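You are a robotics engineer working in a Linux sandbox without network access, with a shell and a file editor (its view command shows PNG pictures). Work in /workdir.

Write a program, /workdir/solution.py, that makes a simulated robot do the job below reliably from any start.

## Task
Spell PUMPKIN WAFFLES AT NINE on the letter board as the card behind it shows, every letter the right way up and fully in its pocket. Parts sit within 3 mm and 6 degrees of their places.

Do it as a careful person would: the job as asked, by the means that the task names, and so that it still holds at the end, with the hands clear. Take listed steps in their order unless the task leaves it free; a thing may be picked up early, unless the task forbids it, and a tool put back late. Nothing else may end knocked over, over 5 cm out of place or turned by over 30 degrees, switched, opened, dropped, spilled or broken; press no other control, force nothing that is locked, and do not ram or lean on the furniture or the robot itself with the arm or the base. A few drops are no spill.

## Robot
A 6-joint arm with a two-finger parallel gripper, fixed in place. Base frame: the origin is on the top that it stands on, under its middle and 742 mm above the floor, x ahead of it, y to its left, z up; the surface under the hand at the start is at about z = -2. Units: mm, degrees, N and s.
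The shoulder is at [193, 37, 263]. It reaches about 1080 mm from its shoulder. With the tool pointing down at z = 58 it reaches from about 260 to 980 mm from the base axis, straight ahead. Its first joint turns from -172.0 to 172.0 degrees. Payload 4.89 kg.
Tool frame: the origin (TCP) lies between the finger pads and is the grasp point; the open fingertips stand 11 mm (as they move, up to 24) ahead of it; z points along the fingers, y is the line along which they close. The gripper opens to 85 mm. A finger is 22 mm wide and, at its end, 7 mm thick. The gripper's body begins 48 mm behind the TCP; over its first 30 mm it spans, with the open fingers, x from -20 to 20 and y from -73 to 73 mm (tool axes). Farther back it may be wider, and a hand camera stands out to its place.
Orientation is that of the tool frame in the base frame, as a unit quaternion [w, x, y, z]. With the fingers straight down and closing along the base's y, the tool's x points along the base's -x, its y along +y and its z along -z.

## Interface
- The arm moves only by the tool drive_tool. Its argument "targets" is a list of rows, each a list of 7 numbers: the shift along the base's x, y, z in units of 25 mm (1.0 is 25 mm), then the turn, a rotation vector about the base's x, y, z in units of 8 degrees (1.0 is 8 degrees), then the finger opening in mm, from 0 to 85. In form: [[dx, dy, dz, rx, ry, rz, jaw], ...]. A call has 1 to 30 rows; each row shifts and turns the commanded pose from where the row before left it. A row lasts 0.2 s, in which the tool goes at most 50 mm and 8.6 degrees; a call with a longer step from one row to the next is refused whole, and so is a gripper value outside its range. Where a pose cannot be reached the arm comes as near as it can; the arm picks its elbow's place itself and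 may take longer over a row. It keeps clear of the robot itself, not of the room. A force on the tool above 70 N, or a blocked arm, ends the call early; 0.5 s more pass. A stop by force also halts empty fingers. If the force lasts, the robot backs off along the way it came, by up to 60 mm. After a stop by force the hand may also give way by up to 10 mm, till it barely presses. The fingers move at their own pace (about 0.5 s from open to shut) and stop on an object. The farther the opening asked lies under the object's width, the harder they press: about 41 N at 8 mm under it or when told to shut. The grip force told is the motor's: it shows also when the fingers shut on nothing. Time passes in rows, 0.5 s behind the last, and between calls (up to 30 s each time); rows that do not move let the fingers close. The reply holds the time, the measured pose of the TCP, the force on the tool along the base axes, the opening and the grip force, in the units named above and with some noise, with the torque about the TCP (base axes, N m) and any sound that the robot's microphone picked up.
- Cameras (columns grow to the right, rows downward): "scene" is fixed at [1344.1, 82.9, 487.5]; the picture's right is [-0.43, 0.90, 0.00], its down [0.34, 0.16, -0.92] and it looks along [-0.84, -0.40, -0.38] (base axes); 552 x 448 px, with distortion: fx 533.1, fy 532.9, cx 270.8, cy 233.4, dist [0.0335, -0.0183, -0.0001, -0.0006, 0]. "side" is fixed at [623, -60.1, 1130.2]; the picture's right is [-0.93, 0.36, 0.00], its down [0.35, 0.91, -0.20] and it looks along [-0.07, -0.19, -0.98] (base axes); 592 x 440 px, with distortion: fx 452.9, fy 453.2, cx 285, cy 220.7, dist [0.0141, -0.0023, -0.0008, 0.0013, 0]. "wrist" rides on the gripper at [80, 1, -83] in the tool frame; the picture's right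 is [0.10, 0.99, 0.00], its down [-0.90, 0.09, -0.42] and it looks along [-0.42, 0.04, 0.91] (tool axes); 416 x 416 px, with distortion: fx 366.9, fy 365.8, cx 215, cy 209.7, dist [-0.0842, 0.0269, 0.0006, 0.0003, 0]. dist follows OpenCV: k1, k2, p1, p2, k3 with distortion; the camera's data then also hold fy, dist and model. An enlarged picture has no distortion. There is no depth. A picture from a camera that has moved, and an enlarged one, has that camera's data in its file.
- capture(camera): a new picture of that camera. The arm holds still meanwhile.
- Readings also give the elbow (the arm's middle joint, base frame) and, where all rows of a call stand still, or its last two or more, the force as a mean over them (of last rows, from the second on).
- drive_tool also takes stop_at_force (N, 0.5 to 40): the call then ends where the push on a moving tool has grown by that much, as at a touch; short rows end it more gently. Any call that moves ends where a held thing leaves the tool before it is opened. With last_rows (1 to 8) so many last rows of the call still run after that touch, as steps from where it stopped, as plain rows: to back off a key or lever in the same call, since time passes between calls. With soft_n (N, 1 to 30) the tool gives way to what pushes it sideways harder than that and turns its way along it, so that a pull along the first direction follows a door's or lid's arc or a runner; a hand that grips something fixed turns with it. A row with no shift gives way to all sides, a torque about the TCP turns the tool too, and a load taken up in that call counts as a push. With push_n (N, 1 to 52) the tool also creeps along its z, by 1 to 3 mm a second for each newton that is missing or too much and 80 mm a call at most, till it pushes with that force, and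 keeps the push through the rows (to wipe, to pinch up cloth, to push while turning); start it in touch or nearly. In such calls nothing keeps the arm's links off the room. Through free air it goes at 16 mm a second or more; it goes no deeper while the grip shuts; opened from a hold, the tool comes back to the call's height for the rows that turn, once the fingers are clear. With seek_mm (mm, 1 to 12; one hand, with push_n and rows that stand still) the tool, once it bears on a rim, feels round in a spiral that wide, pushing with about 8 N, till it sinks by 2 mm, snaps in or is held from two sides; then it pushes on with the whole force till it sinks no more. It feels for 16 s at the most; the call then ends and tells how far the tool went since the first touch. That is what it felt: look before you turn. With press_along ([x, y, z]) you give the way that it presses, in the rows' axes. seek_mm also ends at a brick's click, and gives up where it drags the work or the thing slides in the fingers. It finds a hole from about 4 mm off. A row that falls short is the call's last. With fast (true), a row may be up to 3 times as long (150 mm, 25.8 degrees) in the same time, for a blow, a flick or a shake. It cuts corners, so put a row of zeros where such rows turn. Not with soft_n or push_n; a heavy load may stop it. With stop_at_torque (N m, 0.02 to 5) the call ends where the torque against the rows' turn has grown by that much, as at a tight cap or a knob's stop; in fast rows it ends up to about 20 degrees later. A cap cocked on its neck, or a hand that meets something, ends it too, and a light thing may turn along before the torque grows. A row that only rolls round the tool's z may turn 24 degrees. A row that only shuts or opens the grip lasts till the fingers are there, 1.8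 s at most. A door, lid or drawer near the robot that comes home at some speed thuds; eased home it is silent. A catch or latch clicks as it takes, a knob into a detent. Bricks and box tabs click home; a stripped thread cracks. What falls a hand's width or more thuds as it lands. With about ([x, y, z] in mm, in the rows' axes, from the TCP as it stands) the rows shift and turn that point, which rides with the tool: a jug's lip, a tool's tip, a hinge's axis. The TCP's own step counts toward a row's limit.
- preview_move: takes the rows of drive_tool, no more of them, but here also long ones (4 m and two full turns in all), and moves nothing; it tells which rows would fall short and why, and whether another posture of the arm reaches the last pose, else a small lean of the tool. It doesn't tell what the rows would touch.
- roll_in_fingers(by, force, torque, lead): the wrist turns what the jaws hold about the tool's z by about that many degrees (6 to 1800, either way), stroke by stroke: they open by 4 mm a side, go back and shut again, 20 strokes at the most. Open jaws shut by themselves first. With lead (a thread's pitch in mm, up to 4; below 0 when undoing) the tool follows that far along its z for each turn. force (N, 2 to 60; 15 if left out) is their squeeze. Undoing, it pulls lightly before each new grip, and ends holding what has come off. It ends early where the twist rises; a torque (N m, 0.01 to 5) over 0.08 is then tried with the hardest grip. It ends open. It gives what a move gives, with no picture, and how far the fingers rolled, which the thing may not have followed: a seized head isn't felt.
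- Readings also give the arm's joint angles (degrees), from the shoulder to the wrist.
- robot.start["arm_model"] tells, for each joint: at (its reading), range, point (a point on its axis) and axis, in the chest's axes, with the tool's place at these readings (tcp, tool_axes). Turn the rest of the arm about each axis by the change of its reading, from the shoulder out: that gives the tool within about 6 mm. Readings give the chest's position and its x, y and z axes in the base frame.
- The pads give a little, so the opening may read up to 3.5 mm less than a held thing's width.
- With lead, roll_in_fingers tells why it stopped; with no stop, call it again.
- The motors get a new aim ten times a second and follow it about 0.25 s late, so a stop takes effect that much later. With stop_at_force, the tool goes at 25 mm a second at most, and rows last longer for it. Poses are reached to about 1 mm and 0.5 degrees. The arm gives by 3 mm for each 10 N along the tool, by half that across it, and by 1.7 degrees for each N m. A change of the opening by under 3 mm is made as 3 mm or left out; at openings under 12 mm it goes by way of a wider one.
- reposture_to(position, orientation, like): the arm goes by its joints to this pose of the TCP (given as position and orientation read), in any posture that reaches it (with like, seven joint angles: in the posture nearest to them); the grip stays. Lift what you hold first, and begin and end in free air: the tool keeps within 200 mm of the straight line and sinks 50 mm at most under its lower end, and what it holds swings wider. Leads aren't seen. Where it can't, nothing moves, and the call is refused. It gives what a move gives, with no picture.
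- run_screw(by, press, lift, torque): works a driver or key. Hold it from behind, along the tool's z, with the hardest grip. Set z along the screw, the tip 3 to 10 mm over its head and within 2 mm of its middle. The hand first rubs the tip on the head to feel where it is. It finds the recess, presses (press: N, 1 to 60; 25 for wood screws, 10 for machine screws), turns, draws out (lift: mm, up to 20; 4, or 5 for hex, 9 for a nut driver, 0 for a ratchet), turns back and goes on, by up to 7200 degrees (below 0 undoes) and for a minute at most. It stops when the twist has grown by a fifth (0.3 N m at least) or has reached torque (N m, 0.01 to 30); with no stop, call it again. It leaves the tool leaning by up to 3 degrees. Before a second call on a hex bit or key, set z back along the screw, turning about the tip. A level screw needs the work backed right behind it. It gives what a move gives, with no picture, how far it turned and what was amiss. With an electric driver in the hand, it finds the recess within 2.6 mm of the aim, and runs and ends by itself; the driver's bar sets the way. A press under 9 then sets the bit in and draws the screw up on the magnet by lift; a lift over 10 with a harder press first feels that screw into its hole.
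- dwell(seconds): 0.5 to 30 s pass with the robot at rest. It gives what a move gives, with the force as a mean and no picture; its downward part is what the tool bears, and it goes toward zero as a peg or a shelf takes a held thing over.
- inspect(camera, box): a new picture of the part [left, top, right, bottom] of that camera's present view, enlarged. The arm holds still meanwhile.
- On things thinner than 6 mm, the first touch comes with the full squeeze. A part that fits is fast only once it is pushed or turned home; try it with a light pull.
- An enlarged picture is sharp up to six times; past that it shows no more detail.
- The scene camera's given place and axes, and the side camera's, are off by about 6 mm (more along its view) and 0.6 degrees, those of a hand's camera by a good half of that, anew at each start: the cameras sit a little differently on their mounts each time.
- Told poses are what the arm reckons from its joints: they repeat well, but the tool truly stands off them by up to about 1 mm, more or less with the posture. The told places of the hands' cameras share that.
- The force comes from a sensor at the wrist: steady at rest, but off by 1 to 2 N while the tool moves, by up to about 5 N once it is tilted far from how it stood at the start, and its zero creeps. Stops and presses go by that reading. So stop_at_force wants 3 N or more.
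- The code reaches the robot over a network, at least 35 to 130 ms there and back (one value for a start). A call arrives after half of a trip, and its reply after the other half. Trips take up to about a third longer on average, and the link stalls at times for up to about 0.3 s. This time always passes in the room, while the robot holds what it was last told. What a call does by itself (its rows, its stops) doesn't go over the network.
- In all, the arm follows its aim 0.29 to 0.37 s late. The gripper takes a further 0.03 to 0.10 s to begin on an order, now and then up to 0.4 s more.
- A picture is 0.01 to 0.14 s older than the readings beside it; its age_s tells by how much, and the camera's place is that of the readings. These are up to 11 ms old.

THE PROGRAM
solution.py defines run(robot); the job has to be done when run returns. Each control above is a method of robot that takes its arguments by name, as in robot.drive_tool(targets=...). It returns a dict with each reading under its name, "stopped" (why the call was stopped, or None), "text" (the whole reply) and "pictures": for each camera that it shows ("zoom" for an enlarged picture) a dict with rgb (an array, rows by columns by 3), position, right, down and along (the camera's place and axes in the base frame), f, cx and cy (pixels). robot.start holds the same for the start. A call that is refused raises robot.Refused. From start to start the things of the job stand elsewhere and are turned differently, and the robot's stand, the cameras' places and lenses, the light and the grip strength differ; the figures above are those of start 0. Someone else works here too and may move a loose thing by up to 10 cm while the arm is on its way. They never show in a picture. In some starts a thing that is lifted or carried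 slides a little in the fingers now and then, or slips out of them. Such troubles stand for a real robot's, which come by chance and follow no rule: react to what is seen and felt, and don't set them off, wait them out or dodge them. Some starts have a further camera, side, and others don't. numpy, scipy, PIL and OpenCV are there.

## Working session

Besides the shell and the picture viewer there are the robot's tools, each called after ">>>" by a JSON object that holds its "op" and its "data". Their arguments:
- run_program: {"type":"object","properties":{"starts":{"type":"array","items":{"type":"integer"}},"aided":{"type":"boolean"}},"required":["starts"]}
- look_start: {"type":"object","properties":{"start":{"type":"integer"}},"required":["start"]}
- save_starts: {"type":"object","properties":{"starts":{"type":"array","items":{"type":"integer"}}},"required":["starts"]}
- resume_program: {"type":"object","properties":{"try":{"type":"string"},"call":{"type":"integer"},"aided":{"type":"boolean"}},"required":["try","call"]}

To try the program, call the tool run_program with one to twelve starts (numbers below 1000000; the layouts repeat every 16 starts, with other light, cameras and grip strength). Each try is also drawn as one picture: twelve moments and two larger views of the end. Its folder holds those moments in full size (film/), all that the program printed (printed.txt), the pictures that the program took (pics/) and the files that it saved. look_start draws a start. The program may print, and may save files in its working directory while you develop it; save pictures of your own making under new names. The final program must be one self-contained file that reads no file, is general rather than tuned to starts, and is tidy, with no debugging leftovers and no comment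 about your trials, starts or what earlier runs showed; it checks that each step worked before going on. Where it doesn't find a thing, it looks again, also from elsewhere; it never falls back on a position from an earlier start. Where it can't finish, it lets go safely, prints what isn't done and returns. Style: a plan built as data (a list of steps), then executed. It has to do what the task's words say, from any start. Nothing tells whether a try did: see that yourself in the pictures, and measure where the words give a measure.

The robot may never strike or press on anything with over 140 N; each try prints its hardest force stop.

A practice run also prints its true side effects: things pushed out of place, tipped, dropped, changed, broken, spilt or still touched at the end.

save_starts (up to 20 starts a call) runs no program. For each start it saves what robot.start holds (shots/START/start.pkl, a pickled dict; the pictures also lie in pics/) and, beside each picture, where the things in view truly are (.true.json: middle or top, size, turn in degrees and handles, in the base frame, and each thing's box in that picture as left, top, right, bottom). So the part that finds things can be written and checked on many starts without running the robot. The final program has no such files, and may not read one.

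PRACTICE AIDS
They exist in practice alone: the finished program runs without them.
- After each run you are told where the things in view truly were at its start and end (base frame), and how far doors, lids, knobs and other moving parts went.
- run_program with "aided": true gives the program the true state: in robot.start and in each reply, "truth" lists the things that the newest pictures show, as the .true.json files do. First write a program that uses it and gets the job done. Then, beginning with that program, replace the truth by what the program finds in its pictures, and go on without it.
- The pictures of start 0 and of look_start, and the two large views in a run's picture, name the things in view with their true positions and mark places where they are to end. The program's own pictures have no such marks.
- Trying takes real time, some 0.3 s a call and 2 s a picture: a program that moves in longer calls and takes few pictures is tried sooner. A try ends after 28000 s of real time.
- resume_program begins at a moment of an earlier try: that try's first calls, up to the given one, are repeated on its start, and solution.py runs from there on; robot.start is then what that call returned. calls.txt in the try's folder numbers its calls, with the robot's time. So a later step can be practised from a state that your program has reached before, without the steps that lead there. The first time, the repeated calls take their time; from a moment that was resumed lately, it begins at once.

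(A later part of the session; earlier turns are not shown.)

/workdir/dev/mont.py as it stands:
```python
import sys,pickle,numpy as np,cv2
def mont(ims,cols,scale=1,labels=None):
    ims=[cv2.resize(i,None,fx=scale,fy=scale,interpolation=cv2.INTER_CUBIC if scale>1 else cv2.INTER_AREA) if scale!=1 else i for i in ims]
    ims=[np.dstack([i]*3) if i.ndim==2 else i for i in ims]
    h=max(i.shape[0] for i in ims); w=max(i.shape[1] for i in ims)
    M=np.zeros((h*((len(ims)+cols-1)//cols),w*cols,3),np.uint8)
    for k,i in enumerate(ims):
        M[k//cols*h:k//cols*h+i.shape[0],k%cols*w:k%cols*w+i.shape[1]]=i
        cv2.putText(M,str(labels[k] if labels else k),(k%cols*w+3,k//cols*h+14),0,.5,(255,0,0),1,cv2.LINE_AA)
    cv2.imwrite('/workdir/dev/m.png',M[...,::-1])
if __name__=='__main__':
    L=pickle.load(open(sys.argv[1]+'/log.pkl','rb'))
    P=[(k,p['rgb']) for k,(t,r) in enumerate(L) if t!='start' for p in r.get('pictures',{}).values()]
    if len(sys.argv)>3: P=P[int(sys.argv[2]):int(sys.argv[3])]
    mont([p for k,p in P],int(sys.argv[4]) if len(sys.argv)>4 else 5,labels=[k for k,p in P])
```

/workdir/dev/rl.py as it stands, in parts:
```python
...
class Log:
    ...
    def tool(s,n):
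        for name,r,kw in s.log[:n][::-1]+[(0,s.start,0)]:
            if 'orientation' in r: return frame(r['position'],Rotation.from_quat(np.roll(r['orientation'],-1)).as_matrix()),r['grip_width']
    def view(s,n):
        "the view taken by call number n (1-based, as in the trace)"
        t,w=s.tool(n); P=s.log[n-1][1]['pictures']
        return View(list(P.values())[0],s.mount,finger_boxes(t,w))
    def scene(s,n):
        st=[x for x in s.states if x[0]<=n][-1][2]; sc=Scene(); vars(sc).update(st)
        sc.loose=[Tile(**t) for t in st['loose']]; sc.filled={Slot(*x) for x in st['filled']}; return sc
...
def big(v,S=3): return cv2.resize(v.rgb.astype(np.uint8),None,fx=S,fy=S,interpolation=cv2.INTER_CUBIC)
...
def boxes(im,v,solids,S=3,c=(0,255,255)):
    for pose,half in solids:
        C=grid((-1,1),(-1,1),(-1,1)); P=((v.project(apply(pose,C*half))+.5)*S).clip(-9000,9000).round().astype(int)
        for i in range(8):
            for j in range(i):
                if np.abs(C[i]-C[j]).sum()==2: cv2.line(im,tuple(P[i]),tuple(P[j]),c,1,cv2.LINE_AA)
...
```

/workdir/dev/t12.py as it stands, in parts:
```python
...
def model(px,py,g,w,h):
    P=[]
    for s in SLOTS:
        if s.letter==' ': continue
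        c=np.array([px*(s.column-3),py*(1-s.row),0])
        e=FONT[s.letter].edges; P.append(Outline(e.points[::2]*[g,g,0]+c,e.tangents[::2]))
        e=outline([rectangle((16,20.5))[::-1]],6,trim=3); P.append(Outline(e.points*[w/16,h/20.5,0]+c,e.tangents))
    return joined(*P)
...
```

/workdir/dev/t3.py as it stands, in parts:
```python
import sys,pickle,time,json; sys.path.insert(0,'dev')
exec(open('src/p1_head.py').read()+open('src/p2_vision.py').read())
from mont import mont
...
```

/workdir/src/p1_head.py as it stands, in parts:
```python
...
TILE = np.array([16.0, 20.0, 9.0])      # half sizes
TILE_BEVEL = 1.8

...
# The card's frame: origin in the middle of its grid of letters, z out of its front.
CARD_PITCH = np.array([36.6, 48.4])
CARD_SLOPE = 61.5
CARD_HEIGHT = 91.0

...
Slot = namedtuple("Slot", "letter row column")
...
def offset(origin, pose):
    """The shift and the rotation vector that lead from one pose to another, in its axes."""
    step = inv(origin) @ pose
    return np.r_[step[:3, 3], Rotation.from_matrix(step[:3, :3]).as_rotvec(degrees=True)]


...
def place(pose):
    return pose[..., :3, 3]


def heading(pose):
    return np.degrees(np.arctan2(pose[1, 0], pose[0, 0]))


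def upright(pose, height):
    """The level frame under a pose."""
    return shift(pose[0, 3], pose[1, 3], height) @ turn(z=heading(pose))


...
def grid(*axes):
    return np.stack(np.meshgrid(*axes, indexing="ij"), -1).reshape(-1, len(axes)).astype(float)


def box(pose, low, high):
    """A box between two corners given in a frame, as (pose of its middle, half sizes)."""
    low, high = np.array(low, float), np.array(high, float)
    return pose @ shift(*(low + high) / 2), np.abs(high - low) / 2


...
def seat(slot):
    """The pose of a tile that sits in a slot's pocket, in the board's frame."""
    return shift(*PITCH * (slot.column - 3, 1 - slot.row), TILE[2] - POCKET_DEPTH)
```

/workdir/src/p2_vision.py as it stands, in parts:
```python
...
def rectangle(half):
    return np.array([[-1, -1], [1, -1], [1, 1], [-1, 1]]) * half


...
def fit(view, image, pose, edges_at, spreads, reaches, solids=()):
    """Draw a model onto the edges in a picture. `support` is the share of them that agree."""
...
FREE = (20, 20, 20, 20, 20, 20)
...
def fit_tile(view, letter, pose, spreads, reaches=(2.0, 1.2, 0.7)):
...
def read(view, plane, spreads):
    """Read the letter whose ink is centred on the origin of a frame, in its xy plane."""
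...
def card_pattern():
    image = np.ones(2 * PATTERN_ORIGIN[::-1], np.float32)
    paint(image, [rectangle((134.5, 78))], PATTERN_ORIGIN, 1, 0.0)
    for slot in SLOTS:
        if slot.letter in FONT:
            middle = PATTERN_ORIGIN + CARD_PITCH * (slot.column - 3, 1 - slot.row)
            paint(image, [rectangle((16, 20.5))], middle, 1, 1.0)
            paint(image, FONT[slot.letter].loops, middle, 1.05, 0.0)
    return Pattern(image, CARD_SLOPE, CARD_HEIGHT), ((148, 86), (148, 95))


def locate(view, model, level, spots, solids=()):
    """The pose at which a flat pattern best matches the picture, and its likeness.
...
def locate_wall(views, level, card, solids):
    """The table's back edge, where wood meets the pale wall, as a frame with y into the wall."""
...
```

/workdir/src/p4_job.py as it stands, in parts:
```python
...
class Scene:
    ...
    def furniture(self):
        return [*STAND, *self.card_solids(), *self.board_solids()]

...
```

```bash
cd /workdir && cat dev/build.py dev/wrap.py dev/rl.py dev/sm.py dev/t10.py; ls runs dev
```

```text
import sys
parts=['p1_head','p2_vision','p3_arm','p4_job']
mode=sys.argv[1] if len(sys.argv)>1 else 'dev'
if mode.endswith('.py'): parts=parts[:3]
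src='\n'.join(open(f'/workdir/src/{p}.py').read().strip('\n')+'\n\n' for p in parts).rstrip('\n')+'\n'
if mode.endswith('.py'): src+='\n\n'+open(mode).read()
if mode=='dev': src+='\n\n'+open('/workdir/dev/wrap.py').read()
open('/workdir/solution.py','w').write(src)
print(len(src.splitlines()),'lines')
# ---- development wrapper (not part of the final program)
import re, pickle, copy, time, traceback
np.set_printoptions(suppress=True, precision=2, linewidth=200)
_run = run
_G = dict(log=[], job=None, states=[], trace=[])


def dbg(*a):
    _G["trace"].append(f"[{len(_G['log'])}] " + " ".join(str(x) for x in a))


class Recorder:
    def __init__(self, robot):
        self._r = robot
        self.start, self.Refused = robot.start, robot.Refused

    def __getattr__(self, name):
        def call(**kw):
            reply = getattr(self._r, name)(**kw)
            _G["log"].append((name, reply, kw))
            if reply.get("stopped") or "sound" in reply.get("text", "") or "heard" in reply.get("text", ""):
                dbg("   reply:", re.sub("the force on the tool changed.*", "touch", str(reply.get("stopped"))), {k: v for k, v in reply.items() if "sound" in k or "hear" in k}, "F", reply.get("force"), "w", reply.get("grip_width"), "t", reply.get("clock"))
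            return reply
        return call


def _watch(owner, name, after=None):
    inner = getattr(owner, name) if isinstance(owner, type) else owner[name]

    def outer(*a, **k):
        before = copy.deepcopy(a[0].held) if isinstance(a[0], Job) else copy.deepcopy(getattr(a[0], "board", None))
        try:
            r = inner(*a, **k)
        except Setback as e:
            dbg(name, "RAISED", e)
            raise
        dbg(name, after(r, before, *a) if after else r)
        return r
    setattr(owner, name, outer) if isinstance(owner, type) else owner.__setitem__(name, outer)


_watch(globals(), "locate", lambda r, b, *a: f"{place(r[0])} {heading(r[0]):.1f} score {r[1]:.2f}")
_watch(globals(), "locate_wall", lambda r, b, *a: f"card at {offset(r[0], upright(a[2], a[1]))[[1, 5]]} score {r[1]:.3f}")
_watch(globals(), "calibrate", lambda r, b, *a: f"n {len(a[0])} level {r[0][2, 3] - BOARD_HEIGHT:.2f} tilt {offset(upright(r[0], 0), r[0])[3:]} mount {offset(np.eye(4), r[1])} err {r[2]:.2f}")
_watch(globals(), "best_grasp", lambda r, b, *a: f"{a[2].letter} at {place(a[2].pose)} {heading(a[2].pose):.0f} cost {r.cost:.1f} jaw {r.jaw}" + (f" tilt {np.degrees(np.arccos(min(1, -r.pose[2, 2]))):.0f}" if r.pose is not None else ""))
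_watch(Scene, "spot_board", lambda r, b, *a: f"support {r.support:.2f} err {r.error:.2f}")
_watch(Scene, "note", lambda r, b, s, *a: "".join(sorted(t.letter or "?" for t in s.loose)))
_watch(Job, "measure_held", lambda r, b, j, v: f"{r} slid {offset(b.pose, j.held.pose)} at {place(j.held.pose)}")
_watch(Job, "is_seated", lambda r, b, j, v, s: (lambda t: f"{r} {s.letter} {t.score:.2f} {offset(j.scene.board @ seat(s), t.pose)}")(fit_tile(v, s.letter, j.scene.board @ seat(s), (2,) * 6, (2, 1.2, .7, .7))))
for _n in ("take", "insert", "set_down", "refind_board"):
    _watch(Job, _n)
_fb = Scene.fit_board


def _fit_board(s, view, guess, edges, spreads, *a, **k):
    r = _fb(s, view, guess, edges, spreads, *a, **k)
    if spreads[0] == 3:
        dbg(f"track support {r.support:.2f} n {r.traces.tried} moved {offset(guess, r.pose)[[0, 1, 2, 5]]}")
    return r


Scene.fit_board = _fit_board
_dr = Job.drive


def _drive(j, poses, **k):
    r = _dr(j, poses, **k)
    if j.held and k and j.scene.board is not None:
        p = offset(j.scene.board, j.arm.pose @ j.held.pose)[:3]
        if abs(p[0]) < 140 and abs(p[1]) < 100:
            dbg("   lowered", np.r_[(p[:2] + PITCH / 2) % PITCH - PITCH / 2, p[2] - 2])
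    return r


Job.drive = _drive
_co = carry_out


def carry_out(job, step, tries):
    _G["job"] = job
    dbg("== STEP", step.name, "cpu %.0f" % time.process_time())
    _G["states"].append((len(_G["log"]), step.name, copy.deepcopy(vars(job.scene)), job.arm.mount))
    return _co(job, step, tries)


def run(robot):
    try:
        _run(Recorder(robot))
    except Exception:
        dbg(traceback.format_exc())
        print(traceback.format_exc()[-600:])
    finally:
        open("trace.txt", "w").write("\n".join(_G["trace"]) + "\n")
        states = [(n, name, dict(s, loose=[vars(t) for t in s["loose"]], filled=[tuple(x) for x in s["filled"]]), m) for n, name, s, m in _G["states"]]
        pickle.dump(dict(start=robot.start, log=_G["log"], states=states), open("log.pkl", "wb"))
import sys,pickle,time,json,re; sys.path.insert(0,'/workdir/dev')
exec(''.join(open(f'/workdir/src/{p}.py').read()+'\n' for p in ('p1_head','p2_vision','p3_arm','p4_job')))
from mont import mont
np.set_printoptions(suppress=True,precision=2,linewidth=200)
class Log:
    def __init__(s,run):
        import glob
        run=str(run); s.dir=glob.glob('/workdir/runs/%03d_start%s'%(int(run.split('_')[0]),run.split('_')[1] if '_' in run else '*'))[0]
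        d=pickle.load(open(s.dir+'/log.pkl','rb')); s.log,s.states,s.start=d['log'],d['states'],d['start']
        s.mount=s.states[-1][3]; s.trace=open(s.dir+'/trace.txt').read().splitlines()
    def tool(s,n):
        for name,r,kw in s.log[:n][::-1]+[(0,s.start,0)]:
            if 'orientation' in r: return frame(r['position'],Rotation.from_quat(np.roll(r['orientation'],-1)).as_matrix()),r['grip_width']
    def view(s,n):
        "the view taken by call number n (1-based, as in the trace)"
        t,w=s.tool(n); P=s.log[n-1][1]['pictures']
        return View(list(P.values())[0],s.mount,finger_boxes(t,w))
    def scene(s,n):
        st=[x for x in s.states if x[0]<=n][-1][2]; sc=Scene(); vars(sc).update(st)
        sc.loose=[Tile(**t) for t in st['loose']]; sc.filled={Slot(*x) for x in st['filled']}; return sc
    def pics(s,a,b): return [n for n in range(a,b+1) if n<=len(s.log) and s.log[n-1][1].get('pictures')]
def big(v,S=3): return cv2.resize(v.rgb.astype(np.uint8),None,fx=S,fy=S,interpolation=cv2.INTER_CUBIC)
def dots(im,px,S=3,c=(255,0,0),r=1):
    for p in px: cv2.circle(im,tuple(((p+.5)*S*16-8).round().astype(int)),r*16,c,-1,cv2.LINE_AA,4)
def boxes(im,v,solids,S=3,c=(0,255,255)):
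    for pose,half in solids:
        C=grid((-1,1),(-1,1),(-1,1)); P=((v.project(apply(pose,C*half))+.5)*S).clip(-9000,9000).round().astype(int)
        for i in range(8):
            for j in range(i):
                if np.abs(C[i]-C[j]).sum()==2: cv2.line(im,tuple(P[i]),tuple(P[j]),c,1,cv2.LINE_AA)
if __name__=='__main__':
    L=Log(sys.argv[1]); ns=L.pics(int(sys.argv[2]),int(sys.argv[3])); mont([list(L.log[n-1][1]['pictures'].values())[0]['rgb'] for n in ns],int(sys.argv[4]) if len(sys.argv)>4 else 5,float(sys.argv[5]) if len(sys.argv)>5 else 1,labels=ns)
"short summary of runs"
import sys,re,glob,numpy as np
np.set_printoptions(suppress=True,precision=2,linewidth=200)
for d in [d for r in sys.argv[1:] for d in sorted(glob.glob('/workdir/runs/%03d_start%s'%(int(r.split('_')[0]),r.split('_')[1] if '_' in r else '*')))]:
    T=open(d+'/trace.txt').read().splitlines(); txt='\n'.join(T)
    vec=lambda pat:np.array([np.array(m.split(),float) for m in re.findall(pat,txt)])
    print('##',d[14:],[l for l in T if ' calibrate n' in l][-1:] ,re.findall(r'locate_wall (.*)',txt))
    low=vec(r'touch.*\n.*lowered \[(.*?)\]'); slid=vec(r'measure_held True slid \[(.*?)\]'); seat=vec(r'is_seated True \w \S+ \[(.*?)\]')
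    if len(low): print('  contacts',len(low),'rim',(low[:,2]>3.5).sum(),'seated z %.2f+-%.2f'%(low[low[:,2]<3.5,2].mean(),low[low[:,2]<3.5,2].std()),'slid med',np.median(slid,0)[:3],'big',[s for s in slid if abs(s[:3]).max()>2 or abs(s[3:]).max()>2])
    if len(seat): print('  seated',len(seat),'mean',seat.mean(0),'max',abs(seat).max(0),'set_down',txt.count('set_down None'),'notes',txt.count('] note'),'min track',min(map(float,re.findall(r'track support (\S+)',txt))),re.findall(r'cpu \d+',txt)[-1])
    for l in T:
        if re.search(r'RAISED|False|Error|refind|reply: (?!stopped in row \d+: touch)',l) and 'insert False' not in l: print('  ',l[:230])
from rl import *
class FakeArm(Arm):
    def __init__(s,pose): s.aim=s.pose=pose
def top(sc,poses=(),S=.6,name=None):
    im=np.full((1000,1000,3),255,np.uint8); f=lambda P:np.c_[500-P[:,1]*S,850-P[:,0]*S].round().astype(np.int32)
    for pose,half in sc.furniture()+[t.solid for t in sc.loose]:
        cv2.polylines(im,[cv2.convexHull(f(apply(pose,grid((-1,1),(-1,1),(-1,1))*half)))],True,(0,0,0),1,cv2.LINE_AA)
    for t in sc.loose: cv2.putText(im,t.letter,tuple(f(place(t.pose)[None])[0]+(-4,4)),0,.4,(255,0,0))
    cv2.polylines(im,[f(apply(sc.wall,[[-900,0,0],[900,0,0]]))],False,(0,0,255),1,cv2.LINE_AA)
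    for p in poses:
        b=hand_balls(50); _,l,r=skeleton(p[None])
        for c,q in zip(np.vstack([apply(p,b[:,:3]),l[0]]),np.r_[b[:,3],r]): cv2.circle(im,tuple(f(c[None])[0]),int(q*S),(0,160,0),1,cv2.LINE_AA)
    return im
if __name__=='__main__':
    L=Log('10_1'); sc=L.scene(390); arm=FakeArm(L.tool(390)[0]); t=[t for t in sc.loose if t.letter=='E'][0]
    g=best_grasp(sc,arm,t,SLOTS[-1]); back=way_out(g.pose)[1]
    print([clearance(back[None],hand_balls(48),[s]) for s in sc.obstacles()],posture(back[None]))
    a=top(sc,[back])
    L=Log('10_3'); sc=L.scene(330); t=[t for t in sc.loose if t.letter=='L'][0]
    mont([a,top(sc,[t.pose@shift(z=22)@turn(z=0)@DOWN@turn(y=-20)])],2)
dev:
b1.py
b2.py
build.py
c1.py
e1.py
g1.py
g1b.py
g2.py
glyphs.pkl
glyphs.txt
layouts.pkl
lib.py
m.png
m_scene0.png
m_scene1.png
m_side0.png
m_side1.png
m_wrist0.png
m_wrist1.png
mont.py
q1.py
rl.py
sm.py
t1.py
t10.py
t11.py
t12.py
t2.py
t3.py
t4.py
t5.py
t6.py
t7.py
t8.py
t9.py
wrap.py
x0.npy

runs:
002_start9
004_start0
005_start0
006_start0
007_start0
008_start0
009_start0
010_start1
010_start2
010_start3
```

```bash
cd /workdir && cat dev/t9.py dev/t12.py; ls runs/010_start3 | head -20; head -c 2500 runs/010_start3/trace.txt
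```

```text
from rl import *
def parts(v,letter,pose):
    out=[]
    for e in (FONT[letter].edges,silhouette(v,pose)):
        t=trace(v,v.blue,pose,e,1.2)
        def res(d):
            P=t.points*[1+d[3]/100,1+d[4]/100,1]
            return ((v.project(apply(pose@shift(d[0],d[1]),P))-t.pixels)*t.normals).sum(1)+d[2]
        d=solve(res,(5,5,5 if len(out)==0 else .001,5,5),.3); out.append(d)
    return out
for run in ('10_1','10_2','10_3'):
  L=Log(run); A=[];S=[];B=[]
  for k,l in enumerate(L.trace):
    m=re.match(r'\[(\d+)\] best_grasp (\w) at \[(.*?)\] (\S+)',l)
    if m and 'take None' in L.trace[k+1] and 'tilt 0' in l and 'measure_held True' in L.trace[k+2] and 'track' in L.trace[k+3]:
        n=int(m[1]); v=L.view(n); x=np.array(m[3].split(),float); p=shift(*x)@turn(z=float(m[4]))
        if not v.shows(x[None])[0] or v.grain(x)>.6: continue
        p=fit_tile(v,m[2],p,LEVEL).pose; g0,s0=parts(v,m[2],p)
        n1=int(re.match(r'\[(\d+)',L.trace[k+1])[1]); tool=L.tool(n1-1)[0]; held=inv(tool)@p
        held=frame(place(held),held[:3,:3].round())
        n2=int(re.match(r'\[(\d+)',L.trace[k+2])[1]); v2=L.view(n2); t2=L.tool(n2)[0]
        q=fit_tile(v2,m[2],t2@held,(5,5,.001,.001,.001,.001)).pose; g,s=parts(v2,m[2],q)
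        sg=held[0,0]; A.append(np.r_[g[0]*sg,g[2:],s[0]*sg,s[3:],place(inv(t2)@q)-place(held)]); S.append(np.r_[g0[0]*sg,g0[2:],s0[0]*sg,s0[3:]])
        sc=L.scene(n2); b=sc.fit_board(v2,sc.board,sc.rims(),(5,5,5,.001,.001,.1),(3,1.5,1),[(q,TILE)]); B.append(offset(sc.board,b.pose)[2])
  print(run,len(A),'cols: glyph dx, bias, sx, sy | sil dx, sx, sy | held shift')
  print(' standoff',np.median(S,0)); print(' in hand ',np.median(A,0),'\n      sd ',np.std(A,0)); print(' board z at hover',np.array(B))
from rl import *
def model(px,py,g,w,h):
    P=[]
    for s in SLOTS:
        if s.letter==' ': continue
        c=np.array([px*(s.column-3),py*(1-s.row),0])
        e=FONT[s.letter].edges; P.append(Outline(e.points[::2]*[g,g,0]+c,e.tangents[::2]))
        e=outline([rectangle((16,20.5))[::-1]],6,trim=3); P.append(Outline(e.points*[w/16,h/20.5,0]+c,e.tangents))
    return joined(*P)
x0=np.array([36.6,48.4,1.04,16,20.5]); ims=[]
for run,ns in (('10_3',(6,8,10,30,40)),('10_1',(6,8,10,14)),('10_2',(6,8,10,12)),('9',(6,8,10))):
    L=Log(run); sc=L.scene(330); card=sc.card; x=x0.copy(); V=[L.view(n) for n in ns]
    card=fit(V[0],V[0].grey,card,lambda p:model(*x),FREE,(6,4,2,2,1.5)).pose
    for reach in (5,4,3,2,1.5,1.5):
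        E=model(*x); T=[]
        for v in V:
            t=trace(v,v.grey,card,Outline(E.points,E.tangents),reach,sc.board_solids())
            idx=[int(np.argmin(norm(E.points-p,axis=1))) for p in t.points]; T.append((v,t,np.array(idx,int)))
        def res(d):
            P=model(*(x+d[6:]*[1,1,.1,1,1])).points
            return np.concatenate([misses(v,card@nudge(d[:6]),t._replace(points=P[i])) for v,t,i in T if len(i)])
        d=solve(res,np.full(11,10),max(.4,reach/4)); card=card@nudge(d[:6]); x=x+d[6:]*[1,1,.1,1,1]
    print(run,x,'height',card[2,3]-sc.level,'tilt',offset(upright(card,0),card)[3:],'moved',offset(sc.card,card),np.median(abs(res(np.zeros(11)))))
    if run=='10_3':
        for v in (V[0],V[3],V[4]):
            G=grid(np.arange(140,-120,-.4),np.arange(-170,170,.4),[0])[:,[1,0,2]].reshape(650,850,3); im=sample(v.rgb,v.project(apply(card,G.reshape(-1,3)).reshape(G.shape))).astype(np.uint8)
            for u in (-150,150): cv2.line(im,(int((u+170)/.4),0),(int((u+170)/.4),650),(255,0,0))
            for w in (-88,122): cv2.line(im,(0,int((140-w)/.4)),(850,int((140-w)/.4)),(255,0,0))
            ims.append(im)
        U=upright(card,sc.level+0)
        for v in (V[0],V[3],V[4]):
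            G=grid(np.arange(140,-120,-.4),np.arange(-170,170,.4),[0])[:,[1,0,2]].reshape(650,850,3); im=sample(v.rgb,v.project(apply(U,G.reshape(-1,3)).reshape(G.shape)))
            im=(255*(im/255)**.6).astype(np.uint8)
            for u in (-120,120): cv2.line(im,(int((u+170)/.4),0),(int((u+170)/.4),650),(255,0,0))
            for w in (-40,-50,-60): cv2.line(im,(0,int((140-w)/.4)),(850,int((140-w)/.4)),(255,0,0))
            ims.append(im); print('eye',apply(inv(U),[v.eye]))
mont(ims,3,.78)
calls.txt
film
film.png
log.pkl
pics
printed.txt
solution.py
trace.txt
[1] == STEP find the board cpu 0
[2] locate [ 626.44 -248.92   50.5 ] -169.2 score 0.88
[4] locate [ 596.9  -276.23   50.5 ] -173.0 score 0.93
[4] spot_board support 1.00 err 0.16
[4] locate [ 600.74 -296.39   50.5 ] 4.2 score 0.77
[4] spot_board support 0.21 err 0.46
[4] == STEP find the card cpu 2
[6] locate [ 667.61 -561.08   91.  ] -174.8 score 0.82
[6] == STEP find the wall cpu 5
[10] locate_wall card at [-98.   -1.5] score 0.166
[10] == STEP calibrate the hand camera cpu 7
[12] locate [ 595.27 -280.86   50.5 ] -172.3 score 0.90
[12] spot_board support 1.00 err 0.16
[14] locate [ 603.93 -280.62   50.5 ] -171.9 score 0.86
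[14] spot_board support 1.00 err 0.17
[16] locate [ 598.77 -274.07   50.5 ] -172.6 score 0.94
[16] spot_board support 1.00 err 0.17
[18] locate [ 604.06 -279.07   50.5 ] -171.2 score 0.89
[18] spot_board support 0.99 err 0.24
[20] locate [ 595.56 -279.15   50.5 ] -171.4 score 0.87
[20] spot_board support 1.00 err 0.15
[22] locate [ 591.74 -282.82   50.5 ] -171.9 score 0.87
[22] spot_board support 0.99 err 0.21
[24] locate [ 593.29 -277.51   50.5 ] -173.3 score 0.93
[24] spot_board support 1.00 err 0.20
[26] locate [ 602.18 -284.67   50.5 ] -173.5 score 0.87
[26] spot_board support 0.98 err 0.21
[26] calibrate n 8 level -7.86 tilt [11.99  0.17 -0.02] mount [-1.61  0.14  1.33 -0.   -0.09 -0.19] err 0.17
[26] == STEP find the tiles cpu 10
[28] note AKNW
[30] note AEKLNSTW
[32] note AAEEFKLMNNOSTUW
[34] note AAEEFFIKLMNNNOPRSTUW
[36] note AAEEFFIKLMNNNOPRSTUW
[38] note AAEEFFIIKLMNNNOPRSTUW
[40] note AAEEFFIIKLMNNNOPRSTUW
[42] note AAEEFFIIKLMNNNOPRSTUW
[44] note AAEEFFIIKLMNNNOPRSTUW
[46] note AAEEFFIIKLMNNNOPRSTUW
[48] note AAEEFFIIKLMNNNOPRSTUW
[50] note AAEEFFIIKLMNNNOPRSTUW
[52] note AAEEFFIIKLMNNNOPPRSTUW
[52] == STEP put P in row 1, pocket 1 cpu 13
[52] best_grasp P at [ 940.83 -286.97    1.14] 94 cost 11.3 jaw 56.0 tilt 10
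[52] best_grasp P at [ 102.07 -441.35    1.14] 105 cost 11.0 jaw 48.0 tilt 10
[54] note AAEEFFIIKLMNNNOPPRSTUW
[54] best_grasp P at [ 940.83 -286.97    1.14] 94 cost 11.4 jaw 56.0 tilt 10
[54] best_grasp P at [ 102.11 -441.48    1.14] 105 cost 10.9 jaw 48.0 tilt 10
[58] take None
[58] insert False
[60] measure_held True slid [-0.08  0.59  1.1   0.53  0.03  0.04] at [-0.35 -0.23 18.48]
[60] note AAEEFFIIKLMNNNOPRSTUW
[62]    reply: stopped in row 10: touch {} F [-0.2, 1.3, 1.7] w 31.9 t 111.4
[64] set_down None
[64] best_grasp P at [ 940.83 -286.97    1.14] 94 cost 11.3 jaw 56.0 tilt 10
[64] best_grasp P at [ 196
```

View /workdir/start0/pics/000_scene.png

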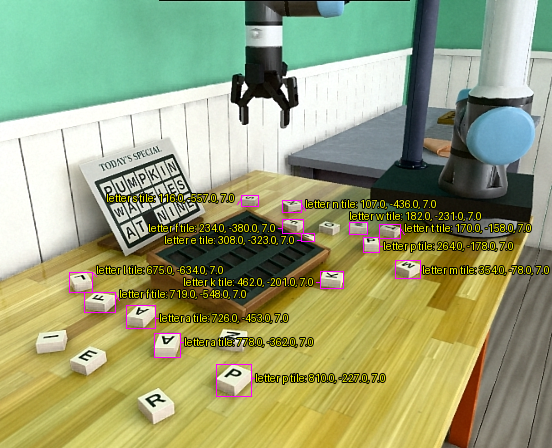

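```bash
cd /workdir/dev && cat > t13.py <<'EOF'
from rl import *
import collections
cases=[]
for run in ('9','10_1','10_2','10_3'):
    L=Log(run); T=L.trace; slot=None
    for k,l in enumerate(T):
        m=re.match(r'\[(\d+)\] == STEP put (\w) in row (\d), pocket (\d)',l)
        if m: slot=Slot(m[2],int(m[3])-1,int(m[4])-1)
        m=re.match(r'\[(\d+)\] measure_held True .* at \[(.*?)\]',l)
        if m: nm=int(m[1]); at=np.array(m[2].split(),float)
        m=re.match(r'\[(\d+)\]    lowered \[(.*?)\]',l)
        if m and 'touch' in T[k-1] and float(m[2].split()[2])<3.5:
            n=int(m[1]); later=[x for x in L.states if x[0]>n]
            if not later: continue
            sc=L.scene(later[0][0]); tool=L.tool(n)[0]
            held=inv(tool)@sc.board@seat(slot)
            cases.append((run,slot,L.view(nm),L.tool(nm)[0],held,at,L.log[n-1][1]['force']))
print(len(cases))
def ev(bevel,show=False):
    global TILE_BEVEL
    TILE_BEVEL=bevel; R=collections.defaultdict(list); Q=collections.defaultdict(list)
    for run,slot,v,t,held,at,F in cases:
        g=held.copy(); g[:3,3]=at
        q=fit_tile(v,slot.letter,t@g,np.r_[5,5,5,0.1+3*np.abs(held[1,:3])],(2,1.2,.7,.7))
        e=offset(held,inv(t)@q.pose)
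        if q.score>.9: R[run].append(e[2]); Q[slot.letter].append(e[2])
    print(bevel,{r:'%.2f+-%.2f'%(np.mean(x),np.std(x)) for r,x in R.items()})
    print('   ',{r:'%.2f+-%.2f'%(np.mean(x),np.std(x)) for r,x in Q.items()})
for b in (1.8,1.2,.8,.4): ev(b)
print(np.array([c[6] for c in cases]).mean(0))
EOF
python3 t13.py
```

```text
58
1.8 {'10_1': '1.22+-0.26', '10_2': '1.74+-0.30', '10_3': '1.48+-0.51'}
    {'P': '1.42+-0.49', 'U': '1.34+-0.60', 'M': '1.32+-0.14', 'K': '1.63+-0.33', 'I': '1.76+-0.33', 'N': '1.63+-0.34', 'W': '1.24+-0.20', 'A': '1.11+-0.41', 'F': '1.41+-0.29', 'L': '1.69+-0.13', 'E': '1.71+-0.38', 'S': '1.70+-0.51', 'T': '1.16+-0.19'}
1.2 {'10_1': '1.22+-0.26', '10_2': '1.74+-0.30', '10_3': '1.48+-0.51'}
    {'P': '1.42+-0.49', 'U': '1.34+-0.60', 'M': '1.32+-0.14', 'K': '1.63+-0.33', 'I': '1.76+-0.33', 'N': '1.63+-0.34', 'W': '1.24+-0.20', 'A': '1.11+-0.41', 'F': '1.41+-0.29', 'L': '1.69+-0.13', 'E': '1.71+-0.38', 'S': '1.70+-0.51', 'T': '1.16+-0.19'}
0.8 {'10_1': '1.22+-0.26', '10_2': '1.74+-0.30', '10_3': '1.48+-0.51'}
    {'P': '1.42+-0.49', 'U': '1.34+-0.60', 'M': '1.32+-0.14', 'K': '1.63+-0.33', 'I': '1.76+-0.33', 'N': '1.63+-0.34', 'W': '1.24+-0.20', 'A': '1.11+-0.41', 'F': '1.41+-0.29', 'L': '1.69+-0.13', 'E': '1.71+-0.38', 'S': '1.70+-0.51', 'T': '1.16+-0.19'}
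0.4 {'10_1': '1.22+-0.26', '10_2': '1.74+-0.30', '10_3': '1.48+-0.51'}
    {'P': '1.42+-0.49', 'U': '1.34+-0.60', 'M': '1.32+-0.14', 'K': '1.63+-0.33', 'I': '1.76+-0.33', 'N': '1.63+-0.34', 'W': '1.24+-0.20', 'A': '1.11+-0.41', 'F': '1.41+-0.29', 'L': '1.69+-0.13', 'E': '1.71+-0.38', 'S': '1.70+-0.51', 'T': '1.16+-0.19'}
[-0.29  0.49  1.07]
```

```bash
cd /workdir/dev && sed -i 's/    global TILE_BEVEL/    import rl/; s/    TILE_BEVEL=bevel;/    rl.TILE_BEVEL=bevel;/' t13.py && python3 t13.py
```

```text
58
1.8 {'10_1': '1.22+-0.26', '10_2': '1.74+-0.30', '10_3': '1.48+-0.51'}
    {'P': '1.42+-0.49', 'U': '1.34+-0.60', 'M': '1.32+-0.14', 'K': '1.63+-0.33', 'I': '1.76+-0.33', 'N': '1.63+-0.34', 'W': '1.24+-0.20', 'A': '1.11+-0.41', 'F': '1.41+-0.29', 'L': '1.69+-0.13', 'E': '1.71+-0.38', 'S': '1.70+-0.51', 'T': '1.16+-0.19'}
1.2 {'10_1': '0.36+-0.27', '10_2': '0.94+-0.32', '10_3': '0.77+-0.54'}
    {'P': '0.63+-0.56', 'U': '0.57+-0.60', 'M': '0.56+-0.21', 'K': '0.82+-0.41', 'I': '0.83+-0.36', 'N': '0.89+-0.37', 'W': '0.50+-0.17', 'A': '0.25+-0.38', 'F': '0.66+-0.37', 'L': '0.88+-0.25', 'E': '1.03+-0.42', 'S': '0.96+-0.46', 'T': '0.29+-0.25'}
0.8 {'10_1': '-0.20+-0.35', '10_2': '0.39+-0.34', '10_3': '0.32+-0.58'}
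    {'P': '0.11+-0.63', 'U': '0.06+-0.61', 'M': '0.07+-0.19', 'K': '0.28+-0.52', 'I': '0.22+-0.40', 'N': '0.46+-0.39', 'W': '0.06+-0.13', 'A': '-0.35+-0.37', 'F': '0.15+-0.44', 'L': '0.40+-0.38', 'E': '0.54+-0.47', 'S': '0.42+-0.45', 'T': '-0.29+-0.29'}
0.4 {'10_1': '-0.70+-0.48', '10_2': '-0.11+-0.39', '10_3': '-0.07+-0.62'}
    {'P': '-0.31+-0.72', 'U': '-0.35+-0.58', 'M': '-0.27+-0.19', 'K': '-0.23+-0.62', 'I': '-0.43+-0.42', 'N': '0.15+-0.37', 'W': '-0.30+-0.06', 'A': '-0.89+-0.36', 'F': '-0.35+-0.54', 'L': '-0.13+-0.54', 'E': '0.10+-0.55', 'S': '-0.09+-0.41', 'T': '-0.92+-0.35'}
[-0.29  0.49  1.07]
```

```bash
cd /workdir && python3 - <<'EOF'
import re
p='src/p1_head.py'; s=open(p).read()
s=s.replace("TILE_BEVEL = 1.8","TILE_BEVEL = 1.1")
s=s.replace("""CARD_PITCH = np.array([36.6, 48.4])
CARD_SLOPE = 61.5
CARD_HEIGHT = 91.0""","""CARD_PITCH = np.array([36.6, 48.25])
CARD_SLOPE = 62.0
CARD_HEIGHT = 90.3""")
open(p,'w').write(s)
p='src/p2_vision.py'; s=open(p).read()
s=s.replace("rectangle((16, 20.5))","rectangle((16.2, 21))").replace("middle, 1.05, 0.0)","middle, 1.08, 0.0)")
open(p,'w').write(s)
EOF
cd dev && cat > t14.py <<'EOF'
from rl import *
exec(open('t12.py').read().split('x0=')[0].split('\n',1)[1])
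ims=[]
for run,ns in (('10_3',(6,8,10,30,40)),('10_1',(6,8,10,14)),('10_2',(6,8,10,12)),('9',(6,8,10))):
    L=Log(run); sc=L.scene(330); v=L.view(6)
    spots=grid(np.arange(-30,31,10),np.arange(-30,31,10),(-4,0,4))+(*place(sc.card)[:2],heading(sc.card))
    p,s=locate(v,card_pattern(),sc.level,spots)
    f=fit(v,v.grey,p,lambda p:model(36.6,48.25,1.11,16.5,21.3),FREE,(3,2,2,1.5))
    print(run,s,'old->new',offset(sc.card,p),'edge fit',offset(p,f.pose),f.support,'wall',offset(sc.wall,locate_wall([L.view(8),L.view(10)],sc.level,p,sc.furniture())[0]))
    if run=='10_3':
        sc.card=p
        for n in (8,10,30,40):
            v=L.view(n); im=big(v,2); boxes(im,v,[box(p,(-150,-90,-4),(150,121,0)),box(upright(p,sc.level),(-120,-54,0),(120,90,11))],2); ims.append(im)
mont(ims,2,.8)
EOF
python3 t14.py
```

```text
10_3 0.9493435025215149 old->new [  1.28   5.23 -11.1    0.5    0.78   0.42] edge fit [ 0.29  0.03  0.24  0.13 -0.07 -0.06] 0.9927477840451249 wall [ 1.81 12.21  0.    0.    0.   -0.12]
10_1 0.8923300504684448 old->new [-2.14  2.87 -6.74  0.5   0.31  0.17] edge fit [ 0.16  0.   -0.7   0.13 -0.31 -0.02] 0.995819397993311 wall [-2.08  5.24  0.    0.    0.   -0.15]
10_2 0.9207926392555237 old->new [  4.87   4.67 -10.07   0.5   -1.    -0.54] edge fit [ 0.25  0.06  0.07 -0.08 -0.12 -0.09] 0.9959709911361805 wall [ 3.88  9.91  0.    0.    0.   -0.63]
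9 0.9176100492477417 old->new [ 4.52  1.19 -3.67  0.5  -0.79 -0.42] edge fit [ 0.62  0.01 -1.49  0.04  0.03 -0.16] 0.9991803278688525 wall [ 4.86  6.13  0.    0.    0.   -0.4 ]
```

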